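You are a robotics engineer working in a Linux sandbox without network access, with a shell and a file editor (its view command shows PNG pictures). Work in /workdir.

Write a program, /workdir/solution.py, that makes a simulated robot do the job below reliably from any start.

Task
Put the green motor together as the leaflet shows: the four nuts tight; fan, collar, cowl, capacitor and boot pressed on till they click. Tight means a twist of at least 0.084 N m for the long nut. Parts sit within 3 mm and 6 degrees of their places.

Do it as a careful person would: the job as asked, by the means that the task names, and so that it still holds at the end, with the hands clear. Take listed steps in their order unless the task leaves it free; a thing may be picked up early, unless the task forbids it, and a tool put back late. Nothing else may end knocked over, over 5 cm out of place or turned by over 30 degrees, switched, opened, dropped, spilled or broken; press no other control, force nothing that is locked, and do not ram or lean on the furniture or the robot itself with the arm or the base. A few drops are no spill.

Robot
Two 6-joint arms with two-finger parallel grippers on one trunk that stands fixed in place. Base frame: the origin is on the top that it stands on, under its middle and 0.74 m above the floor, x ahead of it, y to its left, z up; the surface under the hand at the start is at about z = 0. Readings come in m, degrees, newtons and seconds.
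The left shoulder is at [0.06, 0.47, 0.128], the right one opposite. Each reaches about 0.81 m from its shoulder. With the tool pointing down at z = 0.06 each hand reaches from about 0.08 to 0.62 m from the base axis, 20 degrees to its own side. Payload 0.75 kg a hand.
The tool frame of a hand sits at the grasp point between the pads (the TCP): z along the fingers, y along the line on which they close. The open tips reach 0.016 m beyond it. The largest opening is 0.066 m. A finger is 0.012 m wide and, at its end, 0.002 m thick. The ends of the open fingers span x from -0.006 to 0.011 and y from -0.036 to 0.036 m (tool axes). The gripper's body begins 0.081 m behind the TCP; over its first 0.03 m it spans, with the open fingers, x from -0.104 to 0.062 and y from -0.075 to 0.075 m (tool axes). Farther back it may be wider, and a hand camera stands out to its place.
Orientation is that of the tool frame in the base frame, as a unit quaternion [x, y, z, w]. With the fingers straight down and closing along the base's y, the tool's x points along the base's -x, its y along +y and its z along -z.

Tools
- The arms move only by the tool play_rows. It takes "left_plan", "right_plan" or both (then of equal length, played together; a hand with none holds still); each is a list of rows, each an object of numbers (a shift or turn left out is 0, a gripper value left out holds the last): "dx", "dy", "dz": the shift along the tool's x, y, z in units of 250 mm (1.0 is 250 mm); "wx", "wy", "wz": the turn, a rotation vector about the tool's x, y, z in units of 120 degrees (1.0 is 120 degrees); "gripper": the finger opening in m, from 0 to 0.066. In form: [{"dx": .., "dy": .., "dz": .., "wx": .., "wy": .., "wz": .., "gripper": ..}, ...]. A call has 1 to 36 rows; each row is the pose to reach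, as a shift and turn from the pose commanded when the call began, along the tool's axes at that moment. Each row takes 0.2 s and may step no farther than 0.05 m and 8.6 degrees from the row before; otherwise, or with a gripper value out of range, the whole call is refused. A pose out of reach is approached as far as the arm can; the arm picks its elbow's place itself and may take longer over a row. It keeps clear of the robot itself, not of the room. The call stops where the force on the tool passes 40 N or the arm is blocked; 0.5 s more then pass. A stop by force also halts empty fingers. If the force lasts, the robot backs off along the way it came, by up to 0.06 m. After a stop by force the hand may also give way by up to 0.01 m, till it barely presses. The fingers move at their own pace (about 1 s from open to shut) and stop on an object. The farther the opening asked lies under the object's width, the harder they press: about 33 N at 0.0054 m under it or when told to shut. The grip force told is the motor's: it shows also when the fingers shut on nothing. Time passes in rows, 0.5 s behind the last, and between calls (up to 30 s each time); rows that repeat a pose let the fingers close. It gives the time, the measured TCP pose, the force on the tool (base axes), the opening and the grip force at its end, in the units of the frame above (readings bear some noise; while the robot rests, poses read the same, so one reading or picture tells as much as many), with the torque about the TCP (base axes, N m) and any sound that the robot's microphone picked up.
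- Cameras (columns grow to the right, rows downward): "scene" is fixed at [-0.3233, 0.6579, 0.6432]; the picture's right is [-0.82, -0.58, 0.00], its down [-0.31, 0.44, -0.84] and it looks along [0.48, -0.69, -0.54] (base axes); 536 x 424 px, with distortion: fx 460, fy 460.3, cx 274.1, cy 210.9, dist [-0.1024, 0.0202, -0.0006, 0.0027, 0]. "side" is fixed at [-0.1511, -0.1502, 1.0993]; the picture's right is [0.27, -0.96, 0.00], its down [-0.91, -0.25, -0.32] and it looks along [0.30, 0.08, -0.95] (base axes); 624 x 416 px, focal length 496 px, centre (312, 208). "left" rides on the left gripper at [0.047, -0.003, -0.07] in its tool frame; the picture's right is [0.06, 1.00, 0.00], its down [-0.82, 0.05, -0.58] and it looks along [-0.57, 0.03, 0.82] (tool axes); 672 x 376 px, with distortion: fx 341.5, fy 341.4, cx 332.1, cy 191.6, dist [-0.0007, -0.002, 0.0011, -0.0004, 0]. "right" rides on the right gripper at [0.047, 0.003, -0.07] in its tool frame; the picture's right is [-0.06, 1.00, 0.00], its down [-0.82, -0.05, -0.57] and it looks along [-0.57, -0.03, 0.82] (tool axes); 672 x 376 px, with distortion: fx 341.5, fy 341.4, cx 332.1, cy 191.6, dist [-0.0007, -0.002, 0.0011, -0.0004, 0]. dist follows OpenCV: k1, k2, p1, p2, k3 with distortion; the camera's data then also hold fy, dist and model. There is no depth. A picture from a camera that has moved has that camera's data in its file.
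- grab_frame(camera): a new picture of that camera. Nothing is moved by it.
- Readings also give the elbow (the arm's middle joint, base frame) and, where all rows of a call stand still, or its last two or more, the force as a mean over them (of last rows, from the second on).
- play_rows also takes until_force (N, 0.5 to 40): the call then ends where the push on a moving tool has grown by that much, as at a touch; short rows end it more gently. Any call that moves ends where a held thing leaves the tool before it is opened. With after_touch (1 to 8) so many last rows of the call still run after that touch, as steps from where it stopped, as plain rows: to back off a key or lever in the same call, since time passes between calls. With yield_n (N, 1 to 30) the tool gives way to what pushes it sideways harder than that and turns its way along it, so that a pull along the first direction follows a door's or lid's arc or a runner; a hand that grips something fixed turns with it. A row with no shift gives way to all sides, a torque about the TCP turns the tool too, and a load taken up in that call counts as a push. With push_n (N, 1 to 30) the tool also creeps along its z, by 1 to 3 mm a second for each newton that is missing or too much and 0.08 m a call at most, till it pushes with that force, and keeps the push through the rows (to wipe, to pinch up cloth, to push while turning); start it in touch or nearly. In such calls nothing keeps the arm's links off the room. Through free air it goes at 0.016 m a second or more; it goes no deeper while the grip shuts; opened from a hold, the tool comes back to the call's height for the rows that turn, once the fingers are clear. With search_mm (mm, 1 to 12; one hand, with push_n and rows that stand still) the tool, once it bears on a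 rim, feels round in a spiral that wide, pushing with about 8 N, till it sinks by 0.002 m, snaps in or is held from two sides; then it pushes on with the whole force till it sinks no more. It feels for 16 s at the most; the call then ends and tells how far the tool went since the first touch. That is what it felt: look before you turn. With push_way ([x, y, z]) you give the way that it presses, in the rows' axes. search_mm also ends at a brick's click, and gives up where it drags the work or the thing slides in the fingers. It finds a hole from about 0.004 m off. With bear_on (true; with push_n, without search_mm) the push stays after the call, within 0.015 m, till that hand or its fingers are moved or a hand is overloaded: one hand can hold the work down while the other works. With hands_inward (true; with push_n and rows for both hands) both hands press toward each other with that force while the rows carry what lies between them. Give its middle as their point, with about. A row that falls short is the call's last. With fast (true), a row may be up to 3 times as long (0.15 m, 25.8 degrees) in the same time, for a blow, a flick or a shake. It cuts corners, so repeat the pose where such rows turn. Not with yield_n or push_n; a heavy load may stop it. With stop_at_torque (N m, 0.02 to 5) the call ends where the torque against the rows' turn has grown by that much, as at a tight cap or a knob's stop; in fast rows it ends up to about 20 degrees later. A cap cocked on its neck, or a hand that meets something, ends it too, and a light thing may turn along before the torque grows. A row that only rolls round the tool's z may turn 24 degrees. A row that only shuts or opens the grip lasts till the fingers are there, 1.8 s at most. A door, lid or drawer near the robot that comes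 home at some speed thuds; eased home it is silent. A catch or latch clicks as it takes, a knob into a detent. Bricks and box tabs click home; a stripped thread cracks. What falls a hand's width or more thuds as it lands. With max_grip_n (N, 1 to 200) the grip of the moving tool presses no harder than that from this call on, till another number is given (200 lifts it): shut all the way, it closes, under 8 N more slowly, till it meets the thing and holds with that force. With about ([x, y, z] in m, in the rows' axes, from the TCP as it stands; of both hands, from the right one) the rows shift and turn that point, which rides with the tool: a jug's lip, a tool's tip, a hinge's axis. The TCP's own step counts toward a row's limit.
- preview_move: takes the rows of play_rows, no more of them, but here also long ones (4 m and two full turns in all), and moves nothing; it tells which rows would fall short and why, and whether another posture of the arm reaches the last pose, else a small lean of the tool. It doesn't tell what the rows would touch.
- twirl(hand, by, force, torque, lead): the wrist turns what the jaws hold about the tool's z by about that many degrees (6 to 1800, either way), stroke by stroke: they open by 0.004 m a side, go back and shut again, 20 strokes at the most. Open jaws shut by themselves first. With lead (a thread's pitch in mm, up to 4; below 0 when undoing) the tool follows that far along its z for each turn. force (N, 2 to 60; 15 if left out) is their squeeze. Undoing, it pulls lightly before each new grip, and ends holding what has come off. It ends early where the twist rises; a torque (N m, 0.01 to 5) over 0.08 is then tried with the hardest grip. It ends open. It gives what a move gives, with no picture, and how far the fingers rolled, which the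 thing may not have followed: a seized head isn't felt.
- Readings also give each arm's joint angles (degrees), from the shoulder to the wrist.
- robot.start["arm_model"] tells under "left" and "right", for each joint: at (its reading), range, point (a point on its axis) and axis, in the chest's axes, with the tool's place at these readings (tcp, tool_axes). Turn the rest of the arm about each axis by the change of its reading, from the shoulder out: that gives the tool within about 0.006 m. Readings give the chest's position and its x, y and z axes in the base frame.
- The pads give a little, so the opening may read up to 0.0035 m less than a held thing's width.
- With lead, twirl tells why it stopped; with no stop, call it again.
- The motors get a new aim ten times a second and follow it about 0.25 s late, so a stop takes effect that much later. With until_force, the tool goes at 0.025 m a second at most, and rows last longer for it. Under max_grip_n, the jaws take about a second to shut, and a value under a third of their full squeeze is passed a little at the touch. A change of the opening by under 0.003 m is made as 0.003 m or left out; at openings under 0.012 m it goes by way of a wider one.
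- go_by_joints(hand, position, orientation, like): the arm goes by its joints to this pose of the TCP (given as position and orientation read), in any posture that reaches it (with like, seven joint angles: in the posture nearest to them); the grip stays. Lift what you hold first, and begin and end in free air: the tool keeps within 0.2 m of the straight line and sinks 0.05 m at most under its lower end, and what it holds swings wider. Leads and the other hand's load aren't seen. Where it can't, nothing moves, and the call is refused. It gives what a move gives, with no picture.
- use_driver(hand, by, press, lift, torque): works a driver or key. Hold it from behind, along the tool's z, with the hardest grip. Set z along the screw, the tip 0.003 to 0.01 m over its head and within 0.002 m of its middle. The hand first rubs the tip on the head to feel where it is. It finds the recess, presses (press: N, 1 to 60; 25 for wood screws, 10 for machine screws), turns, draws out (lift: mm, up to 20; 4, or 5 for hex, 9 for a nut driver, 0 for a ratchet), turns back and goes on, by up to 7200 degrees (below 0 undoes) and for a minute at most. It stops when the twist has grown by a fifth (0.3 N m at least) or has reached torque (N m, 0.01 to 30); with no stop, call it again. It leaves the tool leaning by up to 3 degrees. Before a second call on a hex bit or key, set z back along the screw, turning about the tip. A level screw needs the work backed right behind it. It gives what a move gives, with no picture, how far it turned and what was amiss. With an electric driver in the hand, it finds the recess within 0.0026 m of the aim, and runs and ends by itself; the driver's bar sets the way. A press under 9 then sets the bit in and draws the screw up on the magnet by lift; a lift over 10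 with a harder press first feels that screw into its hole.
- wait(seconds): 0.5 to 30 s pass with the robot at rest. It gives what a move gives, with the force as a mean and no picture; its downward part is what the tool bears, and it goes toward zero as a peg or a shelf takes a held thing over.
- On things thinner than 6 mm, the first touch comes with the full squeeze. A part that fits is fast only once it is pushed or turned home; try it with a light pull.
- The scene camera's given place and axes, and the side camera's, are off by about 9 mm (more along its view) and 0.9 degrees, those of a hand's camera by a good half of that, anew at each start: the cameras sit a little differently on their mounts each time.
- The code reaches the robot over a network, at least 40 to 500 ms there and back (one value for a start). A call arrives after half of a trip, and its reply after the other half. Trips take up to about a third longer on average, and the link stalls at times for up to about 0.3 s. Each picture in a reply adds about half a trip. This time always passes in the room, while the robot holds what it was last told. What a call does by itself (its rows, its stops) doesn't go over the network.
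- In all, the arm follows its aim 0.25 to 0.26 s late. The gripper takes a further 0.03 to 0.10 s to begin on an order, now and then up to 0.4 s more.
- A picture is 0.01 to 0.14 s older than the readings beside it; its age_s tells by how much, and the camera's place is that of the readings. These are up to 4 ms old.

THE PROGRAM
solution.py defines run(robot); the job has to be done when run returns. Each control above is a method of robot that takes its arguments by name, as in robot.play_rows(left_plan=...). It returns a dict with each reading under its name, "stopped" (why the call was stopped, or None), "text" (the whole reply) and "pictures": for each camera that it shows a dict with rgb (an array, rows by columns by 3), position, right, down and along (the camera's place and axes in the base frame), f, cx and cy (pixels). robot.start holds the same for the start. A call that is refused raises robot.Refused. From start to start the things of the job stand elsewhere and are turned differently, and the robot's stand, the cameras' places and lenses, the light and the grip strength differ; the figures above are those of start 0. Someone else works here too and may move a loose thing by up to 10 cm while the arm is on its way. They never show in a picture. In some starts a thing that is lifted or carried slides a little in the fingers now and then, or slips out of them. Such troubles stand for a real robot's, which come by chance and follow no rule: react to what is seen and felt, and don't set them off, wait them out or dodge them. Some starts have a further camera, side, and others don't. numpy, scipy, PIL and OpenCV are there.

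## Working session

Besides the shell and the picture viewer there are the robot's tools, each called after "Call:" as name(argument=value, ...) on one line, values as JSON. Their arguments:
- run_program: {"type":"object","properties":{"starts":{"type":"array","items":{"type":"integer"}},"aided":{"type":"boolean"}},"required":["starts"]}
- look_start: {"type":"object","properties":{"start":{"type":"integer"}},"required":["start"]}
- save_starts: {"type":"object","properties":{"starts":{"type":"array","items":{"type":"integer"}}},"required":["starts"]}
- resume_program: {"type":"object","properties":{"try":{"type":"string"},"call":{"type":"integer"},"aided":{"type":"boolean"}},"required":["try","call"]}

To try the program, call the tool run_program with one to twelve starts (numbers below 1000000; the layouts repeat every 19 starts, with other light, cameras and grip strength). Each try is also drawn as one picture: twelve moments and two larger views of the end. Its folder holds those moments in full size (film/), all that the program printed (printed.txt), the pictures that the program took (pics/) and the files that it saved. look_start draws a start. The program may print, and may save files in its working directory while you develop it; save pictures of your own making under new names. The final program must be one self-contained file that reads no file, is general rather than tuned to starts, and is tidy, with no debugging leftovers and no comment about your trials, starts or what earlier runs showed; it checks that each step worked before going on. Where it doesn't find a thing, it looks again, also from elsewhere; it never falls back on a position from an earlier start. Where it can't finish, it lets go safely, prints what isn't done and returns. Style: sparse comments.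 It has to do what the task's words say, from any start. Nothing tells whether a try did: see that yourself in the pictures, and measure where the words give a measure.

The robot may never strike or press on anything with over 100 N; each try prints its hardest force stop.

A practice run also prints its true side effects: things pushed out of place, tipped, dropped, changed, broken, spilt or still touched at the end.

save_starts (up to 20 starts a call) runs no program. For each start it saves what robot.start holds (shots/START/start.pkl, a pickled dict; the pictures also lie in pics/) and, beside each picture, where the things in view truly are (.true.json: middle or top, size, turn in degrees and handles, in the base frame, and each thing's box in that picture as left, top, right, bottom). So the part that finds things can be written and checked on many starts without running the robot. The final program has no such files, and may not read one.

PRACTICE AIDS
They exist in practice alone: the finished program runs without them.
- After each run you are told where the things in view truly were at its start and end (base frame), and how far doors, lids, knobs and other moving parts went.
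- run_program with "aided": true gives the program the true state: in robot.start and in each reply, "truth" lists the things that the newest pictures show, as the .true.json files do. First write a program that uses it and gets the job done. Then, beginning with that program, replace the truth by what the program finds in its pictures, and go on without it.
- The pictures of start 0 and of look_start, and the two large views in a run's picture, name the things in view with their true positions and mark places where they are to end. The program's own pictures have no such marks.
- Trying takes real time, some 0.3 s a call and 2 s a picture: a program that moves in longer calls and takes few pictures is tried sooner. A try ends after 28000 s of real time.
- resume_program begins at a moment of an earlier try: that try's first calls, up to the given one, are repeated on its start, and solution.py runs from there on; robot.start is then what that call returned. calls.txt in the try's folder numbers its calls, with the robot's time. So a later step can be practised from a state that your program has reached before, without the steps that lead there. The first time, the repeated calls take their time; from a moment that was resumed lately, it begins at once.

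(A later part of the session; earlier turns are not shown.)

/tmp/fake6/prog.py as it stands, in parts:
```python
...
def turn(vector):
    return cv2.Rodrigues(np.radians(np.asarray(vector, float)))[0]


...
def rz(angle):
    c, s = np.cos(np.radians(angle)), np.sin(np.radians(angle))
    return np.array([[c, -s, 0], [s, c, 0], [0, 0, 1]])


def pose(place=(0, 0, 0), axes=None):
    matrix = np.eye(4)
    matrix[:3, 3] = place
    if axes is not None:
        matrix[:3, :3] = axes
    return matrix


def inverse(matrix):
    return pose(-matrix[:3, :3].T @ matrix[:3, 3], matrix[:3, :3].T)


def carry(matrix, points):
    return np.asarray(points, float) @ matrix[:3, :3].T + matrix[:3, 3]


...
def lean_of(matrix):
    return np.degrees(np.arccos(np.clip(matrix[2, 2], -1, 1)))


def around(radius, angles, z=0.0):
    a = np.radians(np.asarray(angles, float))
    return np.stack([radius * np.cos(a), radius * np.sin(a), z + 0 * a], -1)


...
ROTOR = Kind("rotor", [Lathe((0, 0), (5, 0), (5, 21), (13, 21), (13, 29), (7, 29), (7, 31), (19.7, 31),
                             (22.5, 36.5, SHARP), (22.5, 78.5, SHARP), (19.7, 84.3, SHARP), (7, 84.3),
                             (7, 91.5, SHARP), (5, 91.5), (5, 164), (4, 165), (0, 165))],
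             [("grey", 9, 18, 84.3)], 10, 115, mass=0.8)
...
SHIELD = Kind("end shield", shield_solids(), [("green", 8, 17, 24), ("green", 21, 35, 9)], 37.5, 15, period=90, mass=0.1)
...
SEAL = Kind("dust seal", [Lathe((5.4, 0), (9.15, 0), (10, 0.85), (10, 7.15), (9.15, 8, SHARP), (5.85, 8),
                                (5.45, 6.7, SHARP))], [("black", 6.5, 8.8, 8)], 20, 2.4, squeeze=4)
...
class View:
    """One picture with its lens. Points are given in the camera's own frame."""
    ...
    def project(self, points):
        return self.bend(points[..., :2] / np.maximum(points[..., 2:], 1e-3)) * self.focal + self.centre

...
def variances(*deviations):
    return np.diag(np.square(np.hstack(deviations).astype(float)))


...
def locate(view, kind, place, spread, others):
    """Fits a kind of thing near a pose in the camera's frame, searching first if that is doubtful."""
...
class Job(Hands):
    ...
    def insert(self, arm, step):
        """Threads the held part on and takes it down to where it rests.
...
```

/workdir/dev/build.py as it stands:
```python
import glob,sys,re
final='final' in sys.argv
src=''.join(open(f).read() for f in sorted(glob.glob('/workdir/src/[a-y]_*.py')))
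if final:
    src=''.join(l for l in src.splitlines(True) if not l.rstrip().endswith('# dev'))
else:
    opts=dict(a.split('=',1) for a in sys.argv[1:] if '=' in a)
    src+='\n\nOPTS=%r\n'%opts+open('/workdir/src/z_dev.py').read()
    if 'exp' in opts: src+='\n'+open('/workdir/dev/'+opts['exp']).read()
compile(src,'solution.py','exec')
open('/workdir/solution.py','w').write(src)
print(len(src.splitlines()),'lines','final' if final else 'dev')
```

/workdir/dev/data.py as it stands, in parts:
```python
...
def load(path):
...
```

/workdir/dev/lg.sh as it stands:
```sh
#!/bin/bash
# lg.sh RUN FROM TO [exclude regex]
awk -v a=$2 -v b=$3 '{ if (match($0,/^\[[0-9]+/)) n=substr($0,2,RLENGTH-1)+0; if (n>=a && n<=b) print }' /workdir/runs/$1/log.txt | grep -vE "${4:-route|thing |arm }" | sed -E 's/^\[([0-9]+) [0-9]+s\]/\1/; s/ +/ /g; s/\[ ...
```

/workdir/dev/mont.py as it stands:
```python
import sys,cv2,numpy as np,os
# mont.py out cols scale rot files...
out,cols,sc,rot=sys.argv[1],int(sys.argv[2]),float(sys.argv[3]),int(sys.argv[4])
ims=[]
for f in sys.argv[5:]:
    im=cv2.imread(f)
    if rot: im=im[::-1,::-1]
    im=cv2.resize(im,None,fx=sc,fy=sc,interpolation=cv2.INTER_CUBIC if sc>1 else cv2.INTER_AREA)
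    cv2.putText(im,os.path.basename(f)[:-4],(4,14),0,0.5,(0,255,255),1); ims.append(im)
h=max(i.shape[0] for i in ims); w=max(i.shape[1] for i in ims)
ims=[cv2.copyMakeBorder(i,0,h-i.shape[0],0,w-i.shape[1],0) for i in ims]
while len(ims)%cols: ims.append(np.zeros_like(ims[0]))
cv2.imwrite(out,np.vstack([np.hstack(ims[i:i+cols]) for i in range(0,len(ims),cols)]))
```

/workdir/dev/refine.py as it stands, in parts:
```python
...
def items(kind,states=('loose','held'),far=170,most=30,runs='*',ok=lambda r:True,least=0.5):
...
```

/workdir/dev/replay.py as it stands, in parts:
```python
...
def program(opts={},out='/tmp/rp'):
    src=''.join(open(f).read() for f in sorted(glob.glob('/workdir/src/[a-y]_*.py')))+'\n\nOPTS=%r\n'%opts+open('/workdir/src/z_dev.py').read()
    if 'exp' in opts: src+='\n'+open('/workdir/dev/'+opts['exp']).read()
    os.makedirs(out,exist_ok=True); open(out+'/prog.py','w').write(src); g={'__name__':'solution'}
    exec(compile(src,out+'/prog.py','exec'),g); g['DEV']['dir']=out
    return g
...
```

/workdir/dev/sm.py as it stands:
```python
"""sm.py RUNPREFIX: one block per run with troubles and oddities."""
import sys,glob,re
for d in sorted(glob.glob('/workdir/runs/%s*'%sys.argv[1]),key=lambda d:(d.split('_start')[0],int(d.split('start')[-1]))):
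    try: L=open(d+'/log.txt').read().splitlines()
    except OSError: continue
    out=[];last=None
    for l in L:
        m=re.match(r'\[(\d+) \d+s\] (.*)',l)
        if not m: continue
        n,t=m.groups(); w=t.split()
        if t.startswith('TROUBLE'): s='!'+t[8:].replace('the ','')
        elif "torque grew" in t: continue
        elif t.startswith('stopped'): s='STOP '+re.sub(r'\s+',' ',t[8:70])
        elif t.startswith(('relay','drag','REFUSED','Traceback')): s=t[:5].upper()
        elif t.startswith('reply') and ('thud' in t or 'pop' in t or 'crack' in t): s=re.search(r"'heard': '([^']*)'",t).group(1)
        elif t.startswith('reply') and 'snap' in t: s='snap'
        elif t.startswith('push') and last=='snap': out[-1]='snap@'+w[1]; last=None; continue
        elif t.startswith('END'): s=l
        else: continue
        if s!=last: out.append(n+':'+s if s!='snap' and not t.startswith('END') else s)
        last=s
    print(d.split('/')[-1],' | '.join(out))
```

```bash
cd /workdir; export OMP_NUM_THREADS=1 OPENBLAS_NUM_THREADS=1; grep -E "stand up|set down|relay|take off|COCKED" /tmp/fake6/log.txt | cut -c1-150; cat runs/033_start123/pics/551_right.json | head -c 900; cat > dev/t1.py <<'EOF'
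import sys,json,cv2,numpy as np,time
sys.path.insert(0,'/workdir/dev')
from replay import program
g=program({},'/tmp/rp'); globals().update({k:v for k,v in g.items() if not k.startswith('__')})
for n in (551,554,556,559):
    f='/workdir/runs/033_start123/pics/%d_right'%n; p=json.load(open(f+'.json')); p['rgb']=cv2.imread(f+'.png')[:,:,::-1].copy()
    v=View(p); cam=v.told; v.screens=[]
    best=None
    sh=pose((140,-20,105.5))
    for k in range(6):
        f_=locate(v,SHIELD,inverse(cam)@sh@pose(axes=rz(0)) if best is None else best.place,variances([6/(1+k)]*3,[3/(1+k)]*3),[])
        if best is None or f_.score>best.score: best=f_
    H=best.place@pose((0,0,-105.5)); others=[(ROTOR.solids,H@pose((0,0,14))),(SHIELD.solids,best.place)]
    print(n,'shield',best.score,'top px',v.project(carry(H,(0,0,179.))))
    t=time.time(); out=[]
    for level,tv in [(l,(0,0,0)) for l in (169.5,173.5,177.5,181.5)]+[(176,tuple(x)) for x in around(28,range(0,360,45))]:
        fit=locate(v,SEAL,H@pose((0,0,level),turn(tv)),variances(1,1,2,11,11,5)+variances([0.6]*3,[0.5]*3),others); P=inverse(H)@fit.place
        out.append('%.2f/%.1f z%.0f l%.0f'%(fit.score,fit.paint,P[2,3],lean_of(P)))
    print('  ',' | '.join(out),'%.1fs'%(time.time()-t))
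EOF
python dev/t1.py
```

```text
[104 148s] COCKED dust seal [-0.93  1.3   0.  ]
[182 256s] ===== take off fan
[189 267s] set down 0 [ 300. -180.] 0.14 [ 50.37  15.06 110.35   0.03  54.72   0.34]
[224 321s] stand up collar Inverted right 1.94 44.0 [  49.51   26.29  107.34   19.39   86.88 -159.76]
[308 334s] set down 6 [ 195. -210.] 39.95 [ 48.97  26.36 105.77  18.21  84.4   21.22]
[313 346s] stand up collar Lying right 4.02 44.0 [ 90.97   1.1  150.09 -77.22  42.35 137.43]
[318 357s] set down 6 [ 180. -210.] 39.96 [ 47.83  22.9  112.31  23.72  79.21  26.2 ]
[379 450s] ===== take off collar
[387 461s] set down 0 [330. -15.] 0.02 [59.26 42.44 65.28 -0.01 72.31  9.21]
[393 474s] stand up collar Inverted right 2.1 44.0 [  44.11   51.07   59.73   42.08   85.55 -115.61]
[477 484s] set down 6 [330. -15.] 40.03 [44.24 50.27 60.26 38.49 83.98 64.89]
[486 495s] relay 0.47 left 0.0 [330. 120.]
[492 509s] set down 0 [330. 120.] 0.03 [ 52.77  25.75  94.44  -0.03  59.81 -67.25]
[497 518s] stand up collar Lying left 2.45 44.0 [  32.95   27.12  105.7    54.02   59.01 -121.31]
[502 527s] set down 6 [330.  90.] 40.0 [ 42.91  52.37  56.28  26.52 101.62  41.16]
[592 669s] ===== take off cowl
[599 684s] set down 0 [ 270. -195.] 9.97 [ 52.88  -0.06 122.58  -0.61  47.52   3.22]
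[651 762s] ===== take off capacitor
[658 773s] set down 0 [ 225. -180.] 9.98 [ 60.42  -0.75 126.22  -0.13  44.55   0.53]
[720 850s] COCKED boot [-2.52 -1.97  0.  ]
[756 911s] ===== take off boot
[764 926s] set down 0 [ 240. -180.] 10.05 [ 58.     5.15 127.23   0.5   37.57  -2.35]
{"position": [0.1341, -0.0111, 0.3052], "right": [-0.1025, 0.9947, -0.0025], "down": [0.9919, 0.1024, 0.0752], "along": [0.0751, 0.0052, -0.9972], "f": 341.5, "cx": 332.1, "cy": 191.6, "fy": 341.4, "dist": [-0.0007, -0.002, 0.0011, -0.0004, 0], "model": "radial", "age_s": 0.106}551 shield 0.43482404947280884 top px [325.08 169.13]
   0.44/1.0 z177 l5 | 0.49/1.0 z178 l6 | 0.58/0.9 z178 l2 | 0.42/1.0 z179 l2 | 0.62/1.0 z174 l32 | 0.64/1.0 z175 l32 | 0.61/1.0 z175 l28 | 0.63/1.0 z175 l28 | 0.84/0.9 z174 l34 | 0.82/0.9 z174 l34 | 0.83/0.9 z174 l34 | 0.61/1.0 z175 l27 1.4s
554 shield 0.5842862129211426 top px [326.31 267.72]
   0.28/1.0 z173 l26 | 0.27/1.0 z173 l18 | 0.32/1.0 z173 l17 | 0.23/0.9 z174 l6 | 0.26/0.9 z170 l30 | 0.21/0.8 z174 l25 | 0.26/0.8 z173 l18 | 0.33/1.0 z175 l33 | 0.85/0.9 z174 l36 | 0.86/0.9 z175 l37 | 0.86/0.9 z175 l37 | 0.28/1.0 z173 l15 1.4s
556 shield 0.5863164663314819 top px [332.43 263.65]
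   0.25/1.0 z171 l12 | 0.24/1.0 z171 l12 | 0.26/1.0 z172 l12 | 0.22/0.9 z172 l9 | 0.25/0.9 z171 l8 | 0.26/0.9 z170 l10 | 0.22/0.7 z173 l1 | 0.24/1.0 z171 l14 | 0.86/0.8 z174 l37 | 0.86/0.8 z174 l37 | 0.86/0.8 z174 l37 | 0.26/1.0 z171 l12 1.4s
559 shield 0.5565222501754761 top px [332.68 262.36]
   0.31/1.0 z173 l20 | 0.30/1.0 z174 l20 | 0.28/1.0 z174 l20 | 0.25/1.0 z173 l18 | 0.24/0.8 z173 l24 | 0.19/0.7 z173 l24 | 0.19/0.8 z172 l36 | 0.22/1.0 z173 l26 | 0.83/0.9 z175 l37 | 0.82/0.9 z175 l36 | 0.55/1.0 z173 l43 | 0.30/1.0 z174 l21 1.5s
```

```bash
cd /workdir; python dev/build.py skip=nut exp=x9.py
```

```text
2687 lines dev
```

Call:
run_program(starts=[104,105,106,107,108,109], aided=true)

```text
start 104: the program ran to its end; ended at 1068 s after 374 calls; force stops 0; side effects: mot boot on the floor; picture: runs/036_start104/film.png
truly, at the start (base frame, m): cleaned rotor middle [0.18, 0.155, 0.091], turned -90.0 degrees; white grease slinger middle [0.2, 0.068, 0.004], turned -100.0 degrees; sealed motor bearing middle [0.135, 0.103, 0.004], turned -84.0 degrees; green end shield middle [0.159, 0.262, 0.012], turned -124.0 degrees; black dust seal middle [-0.024, -0.075, 0.004], turned -67.0 degrees; long nut middle [0.074, 0.098, 0.007], turned -64.0 degrees; long nut middle [-0.028, 0.164, 0.007], turned -60.0 degrees; long nut middle [-0.005, 0.13, 0.007], turned -103.0 degrees; long nut middle [0.067, 0.308, 0.007], turned -77.0 degrees; yellow cooling fan middle [0.133, -0.156, 0.011], turned -64.0 degrees; red fan collar middle [0.054, -0.206, 0.005], turned -57.0 degrees; black fan cowl middle [0.214, -0.313, 0.034], turned -67.0 degrees; white motor capacitor middle [0.243, -0.172, 0.028], turned -83.0 degrees; blue capacitor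 boot middle [0.001, -0.26, 0.008], turned -81.0 degrees; stripped grey stator middle [0.51, 0.44, 0.024], turned -70.0 degrees; winding wire coil middle [0.5, -0.4, 0.009], turned -70.0 degrees
truly, at the end (base frame, m): cleaned rotor middle [0.14, -0.02, 0.097], turned -94.0 degrees; white grease slinger middle [0.14, -0.02, 0.11], turned -115.0 degrees; sealed motor bearing middle [0.141, 0.059, 0.008], turned 54.0 degrees; green end shield middle [0.159, 0.262, 0.012], turned -124.0 degrees; black dust seal middle [-0.024, -0.075, 0.004], turned -67.0 degrees; long nut middle [0.074, 0.098, 0.007], turned -64.0 degrees; long nut middle [-0.028, 0.164, 0.007], turned -60.0 degrees; long nut middle [-0.005, 0.13, 0.007], turned -103.0 degrees; long nut middle [0.067, 0.308, 0.007], turned -77.0 degrees; yellow cooling fan middle [0.133, -0.156, 0.011], turned -64.0 degrees; red fan collar middle [0.054, -0.206, 0.005], turned -57.0 degrees; black fan cowl middle [0.214, -0.313, 0.034], turned -67.0 degrees; white motor capacitor middle [0.14, -0.094, 0.082], turned -63.0 degrees; blue capacitor boot middle [0.31, -0.629, -0.732], turned -101.0 degrees; motor leaflet middle [0.407, 0.092, 0.133], turned -95.0 degrees; winding wire coil middle [0.5, -0.4, 0.009], turned -70.0 degrees
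The motor is put together.

start 105: the program ran to its end; ended at 1492 s after 630 calls; force stops 0; side effects: none; picture: runs/036_start105/film.png
truly, at the start (base frame, m): cleaned rotor middle [0.23, 0.105, 0.091], turned -90.0 degrees; white grease slinger middle [0.171, 0.098, 0.004], turned -102.0 degrees; sealed motor bearing middle [0.109, -0.009, 0.004], turned -121.0 degrees; green end shield middle [0.219, 0.274, 0.012], turned -79.0 degrees; black dust seal middle [0.046, -0.109, 0.004], turned -53.0 degrees; brass spacer middle [-0.004, -0.231, 0.004], turned -92.0 degrees; long nut middle [0.035, 0.114, 0.007], turned -119.0 degrees; long nut middle [0.001, 0.161, 0.007], turned -117.0 degrees; long nut middle [0.144, 0.147, 0.007], turned -123.0 degrees; long nut middle [0.001, 0.255, 0.007], turned -71.0 degrees; yellow cooling fan middle [0.217, -0.244, 0.011], turned -79.0 degrees; red fan collar middle [0.007, -0.322, 0.005], turned -70.0 degrees; black fan cowl middle [0.306, -0.397, 0.034], turned -80.0 degrees; white motor capacitor middle [0.125, -0.187, 0.028], turned -60.0 degrees; blue capacitor boot middle [0.172, -0.331, 0.008], turned -61.0 degrees; motor leaflet middle [0.498, -0.151, 0.133], turned -92.0 degrees
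truly, at the end (base frame, m): cleaned rotor middle [0.19, -0.07, 0.097], turned -90.0 degrees; white grease slinger middle [0.19, -0.07, 0.11], turned -34.0 degrees; sealed motor bearing middle [0.19, -0.07, 0.118], turned -117.0 degrees; green end shield middle [0.19, -0.07, 0.118], turned -90.0 degrees; black dust seal middle [0.162, -0.07, 0.119], turned -123.0 degrees; brass spacer middle [-0.004, -0.231, 0.004], turned -92.0 degrees; long nut middle [0.035, 0.114, 0.007], turned -119.0 degrees; long nut middle [0.001, 0.161, 0.007], turned -117.0 degrees; long nut middle [0.144, 0.147, 0.007], turned -123.0 degrees; long nut middle [0.001, 0.255, 0.007], turned -71.0 degrees; yellow cooling fan middle [0.217, -0.245, 0.011], turned -80.0 degrees; red fan collar middle [0.007, -0.322, 0.005], turned -70.0 degrees; black fan cowl middle [0.306, -0.397, 0.034], turned -80.0 degrees; white motor capacitor middle [0.19, -0.144, 0.082], turned -76.0 degrees; blue capacitor boot middle [0.19, -0.144, 0.107], turned -10.0 degrees; motor leaflet middle [0.498, -0.151, 0.133], turned -92.0 degrees
The motor is put together.

start 106: the program ran to its end; ended at 1080 s after 573 calls; force stops 0; side effects: none; picture: runs/036_start106/film.png
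truly, at the start (base frame, m): cleaned rotor middle [0.18, 0.155, 0.091], turned -90.0 degrees; white grease slinger middle [0.022, 0.137, 0.004], turned -82.0 degrees; sealed motor bearing middle [-0.059, 0.143, 0.004], turned -118.0 degrees; green end shield middle [0.293, 0.247, 0.012], turned -100.0 degrees; black dust seal middle [-0.071, -0.07, 0.004], turned -57.0 degrees; brass spacer middle [0.096, -0.234, 0.004], turned -94.0 degrees; long nut middle [-0.034, 0.268, 0.007], turned -70.0 degrees; long nut middle [0.138, 0.232, 0.007], turned -70.0 degrees; long nut middle [0.119, 0.326, 0.007], turned -51.0 degrees; yellow cooling fan middle [0.018, -0.11, 0.011], turned -63.0 degrees; red fan collar middle [-0.074, -0.256, 0.005], turned -69.0 degrees; black fan cowl middle [0.204, -0.323, 0.034], turned -74.0 degrees; white motor capacitor middle [0.237, -0.133, 0.028], turned -98.0 degrees; blue capacitor boot middle [0.219, -0.205, 0.008], turned -120.0 degrees; stripped grey stator middle [0.51, 0.44, 0.024], turned -70.0 degrees; winding wire coil middle [0.5, -0.4, 0.009], turned -70.0 degrees
truly, at the end (base frame, m): cleaned rotor middle [0.14, -0.02, 0.097], turned -99.0 degrees; white grease slinger middle [0.14, -0.02, 0.11], turned -113.0 degrees; sealed motor bearing middle [0.14, -0.02, 0.118], turned -88.0 degrees; green end shield middle [0.14, -0.02, 0.118], turned -180.0 degrees; black dust seal middle [0.142, -0.021, 0.179], turned 167.0 degrees; brass spacer middle [0.096, -0.234, 0.004], turned -94.0 degrees; long nut middle [0.184, 0.101, 0.007], turned -101.0 degrees; long nut middle [-0.034, 0.268, 0.007], turned -70.0 degrees; long nut middle [0.138, 0.232, 0.007], turned -70.0 degrees; long nut middle [0.119, 0.326, 0.007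], turned -51.0 degrees; yellow cooling fan middle [0.018, -0.11, 0.011], turned -63.0 degrees; red fan collar middle [-0.074, -0.256, 0.005], turned -69.0 degrees; black fan cowl middle [0.204, -0.323, 0.034], turned -74.0 degrees; white motor capacitor middle [0.14, -0.094, 0.082], turned -67.0 degrees; blue capacitor boot middle [0.14, -0.094, 0.107], turned -103.0 degrees; winding wire coil middle [0.5, -0.4, 0.009], turned -70.0 degrees
The motor is put together.

start 107: the program ran to its end; ended at 1192 s after 488 calls; force stops 0; side effects: none; picture: runs/036_start107/film.png
truly, at the start (base frame, m): cleaned rotor middle [0.18, 0.155, 0.091], turned -90.0 degrees; white grease slinger middle [0.095, 0.072, 0.004], turned -105.0 degrees; sealed motor bearing middle [0.038, 0.093, 0.004], turned -99.0 degrees; green end shield middle [0.178, 0.283, 0.012], turned -103.0 degrees; black dust seal middle [-0.052, -0.091, 0.004], turned -81.0 degrees; brass spacer middle [-0.012, -0.108, 0.004], turned -76.0 degrees; long nut middle [0.08, 0.234, 0.007], turned -91.0 degrees; long nut middle [0.079, 0.313, 0.007], turned -69.0 degrees; long nut middle [-0.07, 0.167, 0.007], turned -57.0 degrees; long nut middle [0.023, 0.187, 0.007], turned -69.0 degrees; yellow cooling fan middle [0.194, -0.149, 0.011], turned -79.0 degrees; red fan collar middle [0.022, -0.342, 0.005], turned -122.0 degrees; black fan cowl middle [0.302, -0.263, 0.034], turned -92.0 degrees; white motor capacitor middle [0.1, -0.119, 0.028], turned -74.0 degrees; blue capacitor boot middle [0.124, -0.258, 0.008], turned -92.0 degrees; motor leaflet middle [0.413, 0.107, 0.133], turned -79.0 degrees
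truly, at the end (base frame, m): cleaned rotor middle [0.14, -0.02, 0.097], turned -99.0 degrees; white grease slinger middle [0.14, -0.02, 0.11], turned -105.0 degrees; sealed motor bearing middle [0.14, -0.02, 0.118], turned -109.0 degrees; green end shield middle [0.14, -0.02, 0.118], turned -90.0 degrees; black dust seal middle [0.14, -0.018, 0.179], turned 150.0 degrees; brass spacer middle [-0.012, -0.108, 0.004], turned -76.0 degrees; long nut middle [0.08, 0.234, 0.007], turned -91.0 degrees; long nut middle [0.079, 0.313, 0.007], turned -69.0 degrees; long nut middle [-0.07, 0.167, 0.007], turned -57.0 degrees; long nut middle [0.023, 0.187, 0.007], turned -69.0 degrees; yellow cooling fan middle [0.194, -0.149, 0.011], turned -79.0 degrees; red fan collar middle [0.022, -0.342, 0.005], turned -122.0 degrees; black fan cowl middle [0.302, -0.263, 0.034], turned -92.0 degrees; white motor capacitor middle [0.14, -0.094, 0.082], turned -62.0 degrees; blue capacitor boot middle [0.074, -0.087, 0.014], turned -2.0 degrees; motor leaflet middle [0.413, 0.107, 0.133], turned -79.0 degrees
The motor is put together.

start 108: the program ran to its end; ended at 958 s after 403 calls; force stops 0; side effects: none; picture: runs/036_start108/film.png
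truly, at the start (base frame, m): cleaned rotor middle [0.18, 0.155, 0.091], turned -90.0 degrees; white grease slinger middle [0.098, 0.148, 0.004], turned -126.0 degrees; sealed motor bearing middle [-0.017, 0.143, 0.004], turned -55.0 degrees; green end shield middle [0.199, 0.322, 0.012], turned -85.0 degrees; black dust seal middle [0.106, -0.261, 0.004], turned -95.0 degrees; brass spacer middle [-0.048, -0.131, 0.004], turned -57.0 degrees; long nut middle [0.025, 0.169, 0.007], turned -113.0 degrees; long nut middle [0.19, 0.225, 0.007], turned -71.0 degrees; long nut middle [0.105, 0.272, 0.007], turned -68.0 degrees; long nut middle [0.029, 0.249, 0.007], turned -121.0 degrees; yellow cooling fan middle [0.079, -0.153, 0.011], turned -70.0 degrees; red fan collar middle [-0.045, -0.288, 0.005], turned -122.0 degrees; black fan cowl middle [0.223, -0.376, 0.034], turned -73.0 degrees; white motor capacitor middle [0.181, -0.147, 0.028], turned -105.0 degrees; blue capacitor boot middle [0.009, -0.253, 0.008], turned -99.0 degrees; stripped grey stator middle [0.51, 0.44, 0.024], turned -70.0 degrees
truly, at the end (base frame, m): cleaned rotor middle [0.14, -0.02, 0.097], turned -99.0 degrees; white grease slinger middle [0.14, -0.02, 0.11], turned 176.0 degrees; sealed motor bearing middle [0.14, -0.02, 0.118], turned 5.0 degrees; green end shield middle [0.14, -0.02, 0.118], turned -90.0 degrees; black dust seal middle [0.141, -0.019, 0.179], turned -87.0 degrees; brass spacer middle [-0.048, -0.131, 0.004], turned -57.0 degrees; long nut middle [0.025, 0.169, 0.007], turned -113.0 degrees; long nut middle [0.19, 0.225, 0.007], turned -71.0 degrees; long nut middle [0.105, 0.272, 0.007], turned -68.0 degrees; long nut middle [0.029, 0.249, 0.007], turned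 -121.0 degrees; yellow cooling fan middle [0.079, -0.153, 0.011], turned -70.0 degrees; red fan collar middle [-0.045, -0.288, 0.005], turned -122.0 degrees; black fan cowl middle [0.223, -0.376, 0.034], turned -73.0 degrees; white motor capacitor middle [0.14, -0.094, 0.082], turned -102.0 degrees; blue capacitor boot middle [0.14, -0.094, 0.107], turned -121.0 degrees; winding wire coil middle [0.5, -0.4, 0.009], turned -70.0 degrees
The motor is put together.

start 109: the program ran to its end; ended at 1452 s after 333 calls; force stops 1, the hardest at 42 N; side effects: none; picture: runs/036_start109/film.png
truly, at the start (base frame, m): cleaned rotor middle [0.18, 0.155, 0.091], turned -90.0 degrees; white grease slinger middle [0.047, 0.105, 0.004], turned -70.0 degrees; sealed motor bearing middle [-0.053, 0.078, 0.004], turned -80.0 degrees; green end shield middle [0.194, 0.26, 0.012], turned -89.0 degrees; black dust seal middle [-0.004, -0.108, 0.004], turned -87.0 degrees; brass spacer middle [-0.07, -0.236, 0.004], turned -73.0 degrees; long nut middle [0.12, 0.091, 0.007], turned -74.0 degrees; long nut middle [0.031, 0.176, 0.007], turned -122.0 degrees; long nut middle [-0.041, 0.141, 0.007], turned -87.0 degrees; long nut middle [0.011, 0.255, 0.007], turned -92.0 degrees; yellow cooling fan middle [0.12, -0.192, 0.011], turned -70.0 degrees; black fan cowl middle [0.311, -0.332, 0.034], turned -80.0 degrees; white motor capacitor middle [0.203, -0.146, 0.028], turned -93.0 degrees; blue capacitor boot middle [0.179, -0.286, 0.008], turned -120.0 degrees; motor leaflet middle [0.418, 0.097, 0.133], turned -81.0 degrees; winding wire coil middle [0.5, -0.4, 0.009], turned -70.0 degrees
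truly, at the end (base frame, m): cleaned rotor middle [0.318, 0.034, 0.022], turned 15.0 degrees; white grease slinger middle [0.138, -0.018, 0.048], turned 158.0 degrees; sealed motor bearing middle [-0.053, 0.078, 0.004], turned -80.0 degrees; green end shield middle [0.194, 0.26, 0.012], turned -89.0 degrees; black dust seal middle [-0.004, -0.108, 0.004], turned -87.0 degrees; brass spacer middle [-0.07, -0.236, 0.004], turned -73.0 degrees; long nut middle [0.12, 0.091, 0.007], turned -74.0 degrees; long nut middle [0.031, 0.176, 0.007], turned -122.0 degrees; long nut middle [-0.041, 0.141, 0.007], turned -87.0 degrees; long nut middle [0.011, 0.255, 0.007], turned -92.0 degrees; yellow cooling fan middle [0.12, -0.192, 0.011], turned -70.0 degrees; black fan cowl middle [0.311, -0.332, 0.034], turned -80.0 degrees; white motor capacitor middle [0.14, -0.094, 0.082], turned -82.0 degrees; blue capacitor boot middle [0.14, -0.094, 0.107], turned -115.0 degrees; motor leaflet middle [0.422, 0.098, 0.133], turned -80.0 degrees; winding wire coil middle [0.5, -0.4, 0.009], turned -70.0 degrees
The motor is put together.
```

```bash
cd /workdir; cp /tmp/final_033.py solution.py; python dev/sm.py 036 | cut -c1-1500
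```

```text
036_start104 104:thud | 104:STOP left stopped in row 10 (left hand): the held thing left the to | 104:!bearing has slipped out of fingers  | 171:!bearing was not found  | 171:!GAVE UP bearing bearing was not found | 221:!capacitor does not go home  | snap@33 | 324:thud | 337:!boot is not on its place  | 372:!boot was not found  | 372:!GAVE UP boot boot was not found | [374 1068s] END cpu 500 real 2764
036_start105 187:DRAG  | 310:STOP right stopped in row 1 (right hand): the held thing left the t | 370:!dust seal is not on its place  | 445:!dust seal was not found  | 445:!GAVE UP dust seal dust seal was not found | 481:!capacitor does not go home  | snap@20 | 568:thud | 580:!boot is not on its place  | snap@29 | [630 1492s] END cpu 624 real 3902
036_start106 393:!dust seal does not go home  | 470:!dust seal was not found  | 470:!GAVE UP dust seal dust seal was not found | snap@25 | snap@20 | [573 1080s] END cpu 443 real 2880
036_start107 266:!dust seal does not go home  | 345:!dust seal was not found  | 345:!GAVE UP dust seal dust seal was not found | snap@25 | 450:!boot is not on its place  | 486:!boot was not found  | 486:!GAVE UP boot boot was not found | [488 1192s] END cpu 568 real 3120
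036_start108 231:!dust seal does not go home  | 295:!dust seal was not found  | 295:!GAVE UP dust seal dust seal was not found | snap@25 | snap@29 | [403 958s] END cpu 370 real 2530
036_start109 47:thud | 47:STOP left stopped in row 10 (left hand): the held thing left the to | 47:!rotor has slipped out of fingers  | 87:!rotor was not found  | 87:!GAVE UP rotor rotor was not found | 147:!slinger is not on its place  | 196:!slinger cannot be stood up  | 197:!GAVE UP slinger slinger cannot be stood up | snap@29 | 306:STOP right stopped in row 3 (right hand): the force on the tool pas | snap@20 | [333 1452s] END cpu 982 real 3911
```

```bash
cd /workdir; grep -h "seed" runs/036_start*/log.txt | tr '\n' ' '; echo; bash dev/lg.sh 036_start107 245 275 "route|thing |arm |settle|leeway| view " 170 | head -50; echo; bash dev/lg.sh 036_start105 325 372 "route|thing |arm |settle|leeway| view |feel" 170 | head -40
```

```text
[0 0s] seed 2 [0 0s] seed 2 [0 0s] seed 0 [0 0s] seed 0 [0 0s] seed 0 [0 0s] seed 0 
248 probe 19.5 9.9
250 pinch 19.15 19.5 12.3
253 pinch 19.15 19.0 0.1
255 pinch 19.4 20.0 0.0
257 pinch 18.94 19.0 0.0
259 pinch 19.19 19.0 0.1
261 pinch 19.43 19.0 0.0
263 pinch 19.68 20.0 0.0
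265 pinch 19.22 19.0 0.2
265 closed dust seal 19.0 0.2 [5.3 0.68 24.39]
266 truth black dust seal [140, -18, 179] z [0.168, 0.189] yaw 151.0 tilt 31 
266 TROUBLE the dust seal does not go home 
269 feel dust seal 0.5 0.12 0.01 [-0.42 -0.08 0.51 0.51 -0.44 0.02]
269 feel dust seal 1.2 0.17 0.34 [-1.19 -1.59 -9.07 0.33 0.04 -0.96]
269 feel dust seal 3.5 0.27 0.64 [-2.38 -3.37 -15.65 23.3 -20.73 3.19]
269 feel dust seal 2 0.12 0.39 [-4.4 -5.03 -2.7 3.3 -1.63 -3.48]
269 feel dust seal 1 0.24 0.2 [-1.86 -2.94 -3.08 -5.22 3.97 0.78]
269 feel dust seal 2 0.21 0.61 [-6.61 -8.77 -10.57 -29.13 24.1 0.36]
269 feel dust seal 2 0.18 0.33 [0.18 1.16 -8.02 13.21 -10.02 -1.54]
269 feel dust seal 2 0.36 0.38 [-9.73 -12.97 5.35 -40.75 38.83 17.69]
269 feel dust seal 2 0.21 0.13 [1.04 1. 5.56 33.59 -28.09 -0.24]
269 feel dust seal 2 0.3 0.34 [-11.21 -14.84 8.29 -50.86 40.7 -2.98]
269 feel dust seal 2 0.14 0.33 [-0.18 -0.72 5.34 48.58 -38.87 -1.27]
275 set down 0 [60. 120.] 10.25 [95.3 9.51 120.22 -13.16 48.23 83.95]

334 COCKED dust seal [-1.38 -0.82 0.]
335 along dust seal 0.65 185.7 55.68 None 130.18
335 checked dust seal None None [0.18 -0.34 65.2 -0. -0. 4.41]
335 truth black dust seal [183, -73, 175] z [0.161, 0.189] yaw -60.0 tilt 76 
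335 ===== press dust seal cpu 191 real 1562
351 fork 184.39 183.67 [1.8 3.6 0.1]
353 touch 123.81 13.3 [1.61 -0.37 -76.49] [-0.7 -1.1 -0.5]
354 push 14 121.71 [1.23 0.18 -78.58] [0.3 -0.1 16.9]
360 along dust seal 0.55 182.01 60.58 None 130.2
362 along dust seal 0.0 126.92 0.34 None 130.87
364 along dust seal 0.16 159.37 1.8 None 131.55
366 along dust seal 0.0 127.1 0.19 None 132.23
368 along dust seal 0.27 181.27 65.49 None 132.91
370 along dust seal 0.0 129.55 0.85 None 133.6
370 TROUBLE the dust seal is not on its place 
371 ===== dust seal cpu 233 real 1821
371 seek ['dust seal'] left [202.24 37.93 215.] 1289.49
```

```bash
cd /workdir; bash dev/lg.sh 036_start109 30 62 "route|thing |arm |settle|leeway" 200 | head -50; echo; bash dev/lg.sh 036_start104 95 118 "route|thing |arm |settle|leeway" 200 | head -40
```

```text
30 found nut Kind [31.45 176.85 0.] 0.18 0.86 0.88
30 view 30 left ousing 0.81/0.3/0.0 | shield 0.87/0.8/1.0 | block 0.90/0.4/1.0 | linger 0.91/1.0/1.0 | earing 0.63/1.0/1.0 | nut 0.87/1.0/0.9
30 seek ['cowl', 'spacer'] right [3.02 -319.89 215.] 222.16
32 found spacer Kind [-71.93 -235.78 0.] -0.05 0.86 0.87
32 view 32 right acitor 0.89/0.5/0.7 | boot 0.85/1.0/1.0 | collar 0.73/0.5/1.0 | t seal 0.77/1.0/1.0
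32 seek ['cowl'] left [217.93 349.9 215.] 147.08
34 view 34 left shield 0.86/0.7/1.0 | block 0.94/0.5/1.0
34 seek ['cowl'] right [297.63 -324.53 215.] 126.34
36 found cowl Kind [310.39 -333.53 0.] 0.15 0.73 1.0
36 view 36 right acitor 0.91/1.0/1.0
36 ===== rotor cpu 63 real 321
36 plan rotor left 0.51 [182.53 158.62 8.37] tilt 9.34 [69.28 -7.4 115.89 -1.38 61.96 -0.38]
38 view 38 left rotor 0.75/0.9/1.0 s24 | ousing 0.85/0.2/0.0 s11 | cowl 0.84/0.5/1.0 | linger 0.83/0.4/1.0 | nut 0.40/0.8/0.7 X0 | nut 0.64/0.6/1.0 s8
40 view 40 left rotor 0.75/0.9/1.0 | ousing 0.80/0.2/0.0 | cowl 0.94/0.3/0.0 | linger 0.88/0.4/1.0 | nut 0.40/0.8/0.6 X0 | nut 0.42/0.6/0.8 X0
42 view 42 left rotor 0.78/0.9/1.0 | ousing 0.79/0.2/0.0 | linger 0.93/0.5/1.0 | nut 0.37/0.8/0.6 X0 | nut 0.29/0.6/0.5 X0
43 closed rotor 9.4 32.9 [22.33 0.17 129.46]
45 feel rotor 0.5 0.77 1.0 [-2.35 -2.8 0.76 -1.27 0.91 -0.39]
45 view 45 left ousing 0.84/0.2/0.0 | nut 0.37/0.8/0.7 X0 | nut 0.50/0.6/1.0 X0
45 deliver 0.38 80 [80.83 26.15 45.74 -0.91 100.14 0.6]
47 TROUBLE the rotor has slipped out of the fingers 
51 view 51 left ousing 0.81/0.7/0.9 | cowl 0.87/1.0/1.0 | fan 0.93/0.8/1.0 | acitor 0.97/0.7/1.0 | cup 0.63/0.6/0.0 s8
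52 ===== rotor cpu 82 real 408
52 seek ['rotor'] left [155.44 157.37 260.] 1584.33
54 wide rotor 0.16 0.31 0.55 [19.25 -1.06 0.2 1.41 1.43 0.04]
54 view 54 left ousing 0.67/0.5/1.0 | rotor 0.16/0.6/0.4 X0 | shield 0.77/0.2/0.0 | block 0.97/0.9/1.0 | acitor 0.92/0.4/1.0 | linger 0.85/1.0/1.0 | earing 0.70/1.0/1.0 | nut 0.79/1.0/1.0 | nut 0.35/0
54 seek ['rotor'] left [203.97 73.62 260.] 920.2
56 wide rotor 0.24 0.25 0.53 [7.92 -4.83 -0.9 0.61 0.42 0.09]
56 view 56 left ousing 0.72/0.9/0.8 | rotor 0.24/1.0/0.7 X0 | block 0.97/0.6/1.0 | cowl 0.92/0.3/0.0 | fan 0.89/0.9/1.0 | acitor 0.93/1.0/1.0 | cup 0.69/0.5/0.0 | linger 0.79/1.0/1.0 | boot 0.96/0.9/1
56 seek ['rotor'] left [182.26 100.92 260.] 476.45
58 wide rotor 0.22 0.17 0.5 [15.24 3.76 -0.31 0.47 0.28 0.07]
58 view 58 left ousing 0.68/0.7/0.8 | rotor 0.22/1.0/0.8 X0 | block 0.97/0.5/1.0 | fan 0.83/0.9/1.0 | acitor 0.92/0.8/1.0 | cup 0.67/0.4/0.0 | linger 0.81/1.0/1.0 | boot 0.96/0.8/1.0 | earing 0.84/1.0
58 seek ['rotor'] right [150.39 -263.72 260.] 377.1
61 view 61 right ousing 0.86/0.8/0.6 | fan 0.90/1.0/0.9 | acitor 0.89/1.0/1.0 | cup 0.84/1.0/0.0 | boot 0.93/1.0/1.0 | collar 0.89/0.5/1.0 | linger 0.87/1.0/1.0
61 seek ['rotor'] left [126.96 300.45 260.] 343.7

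95 view 95 left ousing 0.82/0.3/0.0 | earing 0.84/0.7/1.0
97 view 97 left ousing 0.85/0.3/0.0 | earing 0.89/0.6/1.0
100 view 100 left ousing 0.93/0.3/0.0 | earing 0.89/0.3/1.0
101 closed bearing 24.7 33.0 [5.67 -0.55 18.79]
103 feel bearing 0.5 0.83 1.0 [0.22 -0.05 -0.44 -0.06 0.43 0.21]
103 view 103 left ousing 0.85/0.3/0.0 | nut 0.82/0.4/0.0 | nut 0.69/1.0/1.0 s18
103 deliver 2.87 50 [80.79 13.03 77.5 -0.5 68.93 -0.19]
104 TROUBLE the bearing has slipped out of the fingers 
108 view 108 left ousing 0.70/0.7/0.8 | rotor 0.70/0.5/1.0 | cowl 0.84/0.5/1.0 | linger 0.80/0.7/1.0 | boot 0.96/1.0/1.0
109 ===== bearing cpu 97 real 667
109 seek ['bearing'] left [88.1 112.51 215.] 1791.89
111 found bearing Kind [139.36 56.94 0.] 0.06 0.71 1.0
111 view 111 left ousing 0.69/0.4/1.0 | shield 0.78/0.6/1.0 s10 | block 0.91/1.0/1.0 | earing 0.68/1.0/0.9 s43 | nut 0.75/1.0/1.0 | nut 0.69/1.0/1.0
113 wide bearing 0.38 0.47 0.7 [2.99 -2.97 -1.89 -0.96 0.69 0.4]
113 dismissed bearing [139.24 57.04 4.]
113 view 113 left ousing 0.78/0.2/0.0 | block 0.96/0.8/1.0 | earing 0.38/1.0/0.7 X0 | nut 0.78/0.9/1.0
113 seek ['bearing'] left [76.5 144.5 215.] 1832.52
115 view 115 left ousing 0.70/0.5/0.7 | shield 0.79/0.9/1.0 | block 0.96/1.0/1.0 | linger 0.92/0.4/1.0 | nut 0.61/1.0/1.0
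115 seek ['bearing'] left [134.48 56.65 215.] 821.53
117 found bearing Kind [138.43 58.04 0.] 0.08 0.97 1.0
117 view 117 left ousing 0.71/0.9/0.9 | rotor 0.66/0.5/1.0 | fan 0.80/0.3/1.0 | cup 0.70/0.3/0.0 | linger 0.78/0.7/1.0 | nut 0.63/1.0/1.0 s10 | nut 0.69/1.0/1.0 | nut 0.72/1.0/1.0
```

```bash
cd /workdir; export OMP_NUM_THREADS=1; grep -n "bearing" runs/036_start104/log.txt | sed -n '/\[117 /,$p' | grep -v "seek" | cut -c1-60,60-150 | grep -E "found|dismiss|wide" | head -30; ls runs/036_start109/o | tr '\n' ' ' | cut -c1-300; python dev/mont.py v/a.png 3 0.48 0 runs/036_start109/o/045.jpg runs/036_start109/o/056.jpg runs/036_start109/o/058.jpg runs/036_start104/o/111.jpg runs/036_start104/o/117.jpg runs/036_start104/o/119.jpg runs/036_start105/o/335.jpg runs/036_start105/o/362.jpg runs/036_start107/o/246.jpg
```

```text
205:[117 311s] found bearing Kind [138.43  58.04   0.  ] 0.08 0.97 1.0
208:[119 324s] wide bearing 0.43 0.5 0.71 [ 3.72 -3.7  -1.34 -1.06  0.52  0.35]
209:[119 324s] dismissed bearing [138.44  58.1    4.  ]
232:[134 432s] found bearing Kind [138.49  58.29   0.  ] 0.08 0.95 0.99
235:[136 442s] wide bearing 0.41 0.45 0.69 [-4.   -2.77 -2.05 -1.86 -0.86  0.49]
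236:[136 442s] dismissed bearing [138.5   58.34   4.  ]
289:[171 675s] TROUBLE the bearing was not found 
290:[171 675s] TROUBLE GAVE UP bearing the bearing was not found
008.jpg 010.jpg 012.jpg 014.jpg 019.jpg 021.jpg 023.jpg 025.jpg 028.jpg 030.jpg 032.jpg 034.jpg 036.jpg 038.jpg 040.jpg 042.jpg 045.jpg 051.jpg 054.jpg 056.jpg 058.jpg 061.jpg 063.jpg 065.jpg 067.jpg 069.jpg 072.jpg 074.jpg 076.jpg 078.jpg 081.jpg 083.jpg 085.jpg 087.jpg 099.jpg 101.jpg 103.jpg 106.[ WARN:0@0.112] global loadsave.cpp:275 findDecoder imread_('runs/036_start107/o/246.jpg'): can't open/read file: check file path/integrity
Traceback (most recent call last):
  File "/workdir/dev/mont.py", line 8, in <module>
    im=cv2.resize(im,None,fx=sc,fy=sc,interpolation=cv2.INTER_CUBIC if sc>1 else cv2.INTER_AREA)
cv2.error: OpenCV(4.12.0) /io/opencv/modules/imgproc/src/resize.cpp:4208: error: (-215:Assertion failed) !ssize.empty() in function 'resize'
```

View /workdir/v/a.png

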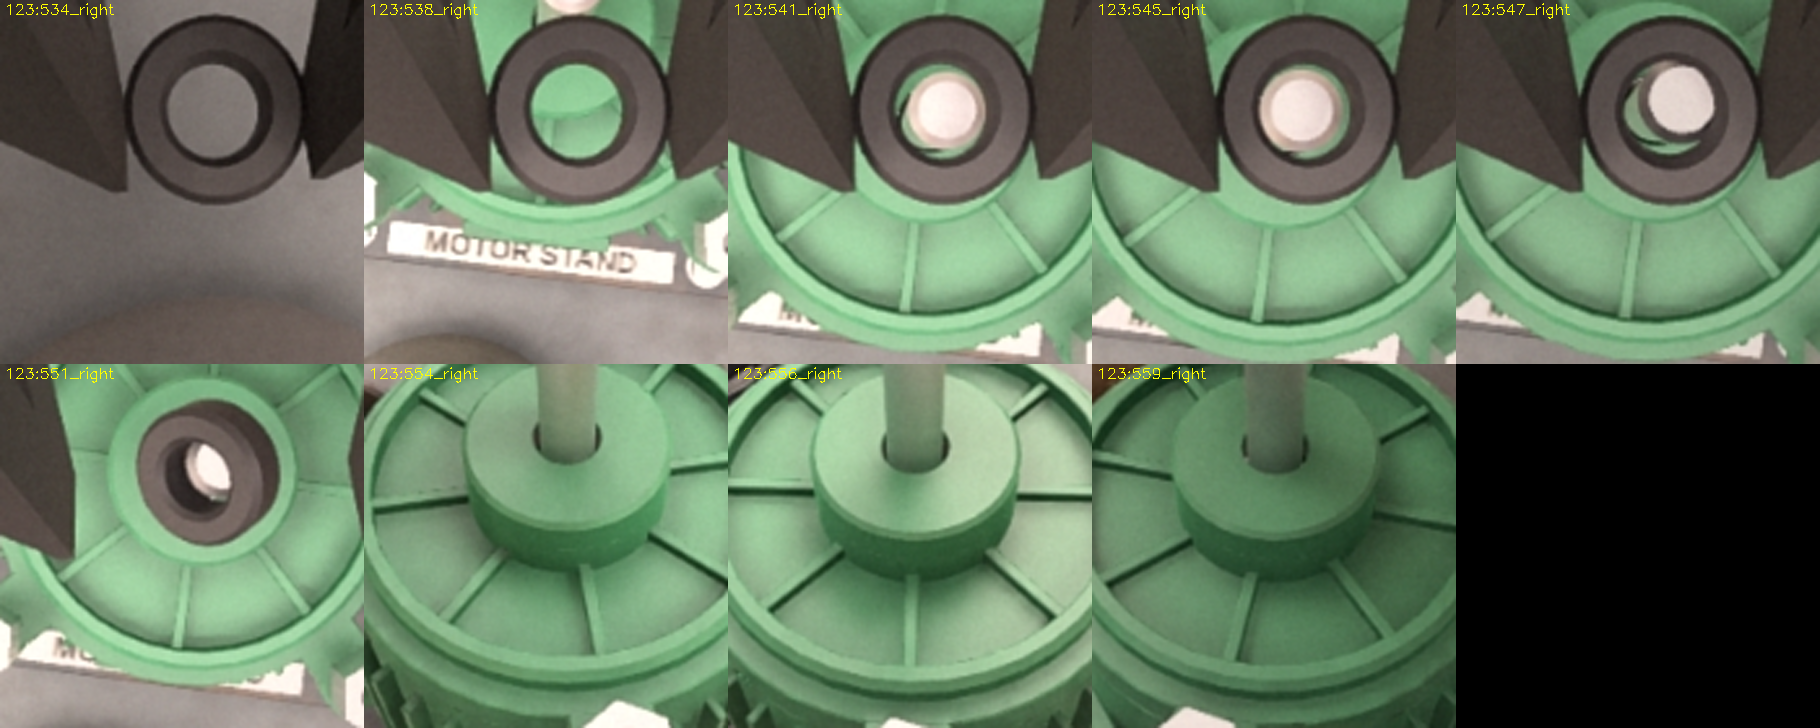

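```bash
cd /workdir; export OMP_NUM_THREADS=1; x=$(ls runs/036_start107/o/ | awk -F. '$1<=246' | tail -1); python dev/mont.py v/a.png 3 0.48 0 runs/036_start109/o/045.jpg runs/036_start109/o/056.jpg runs/036_start109/o/058.jpg runs/036_start104/o/111.jpg runs/036_start104/o/117.jpg runs/036_start104/o/119.jpg runs/036_start105/o/335.jpg runs/036_start105/o/362.jpg runs/036_start107/o/$x
```

```text
(no output)
```

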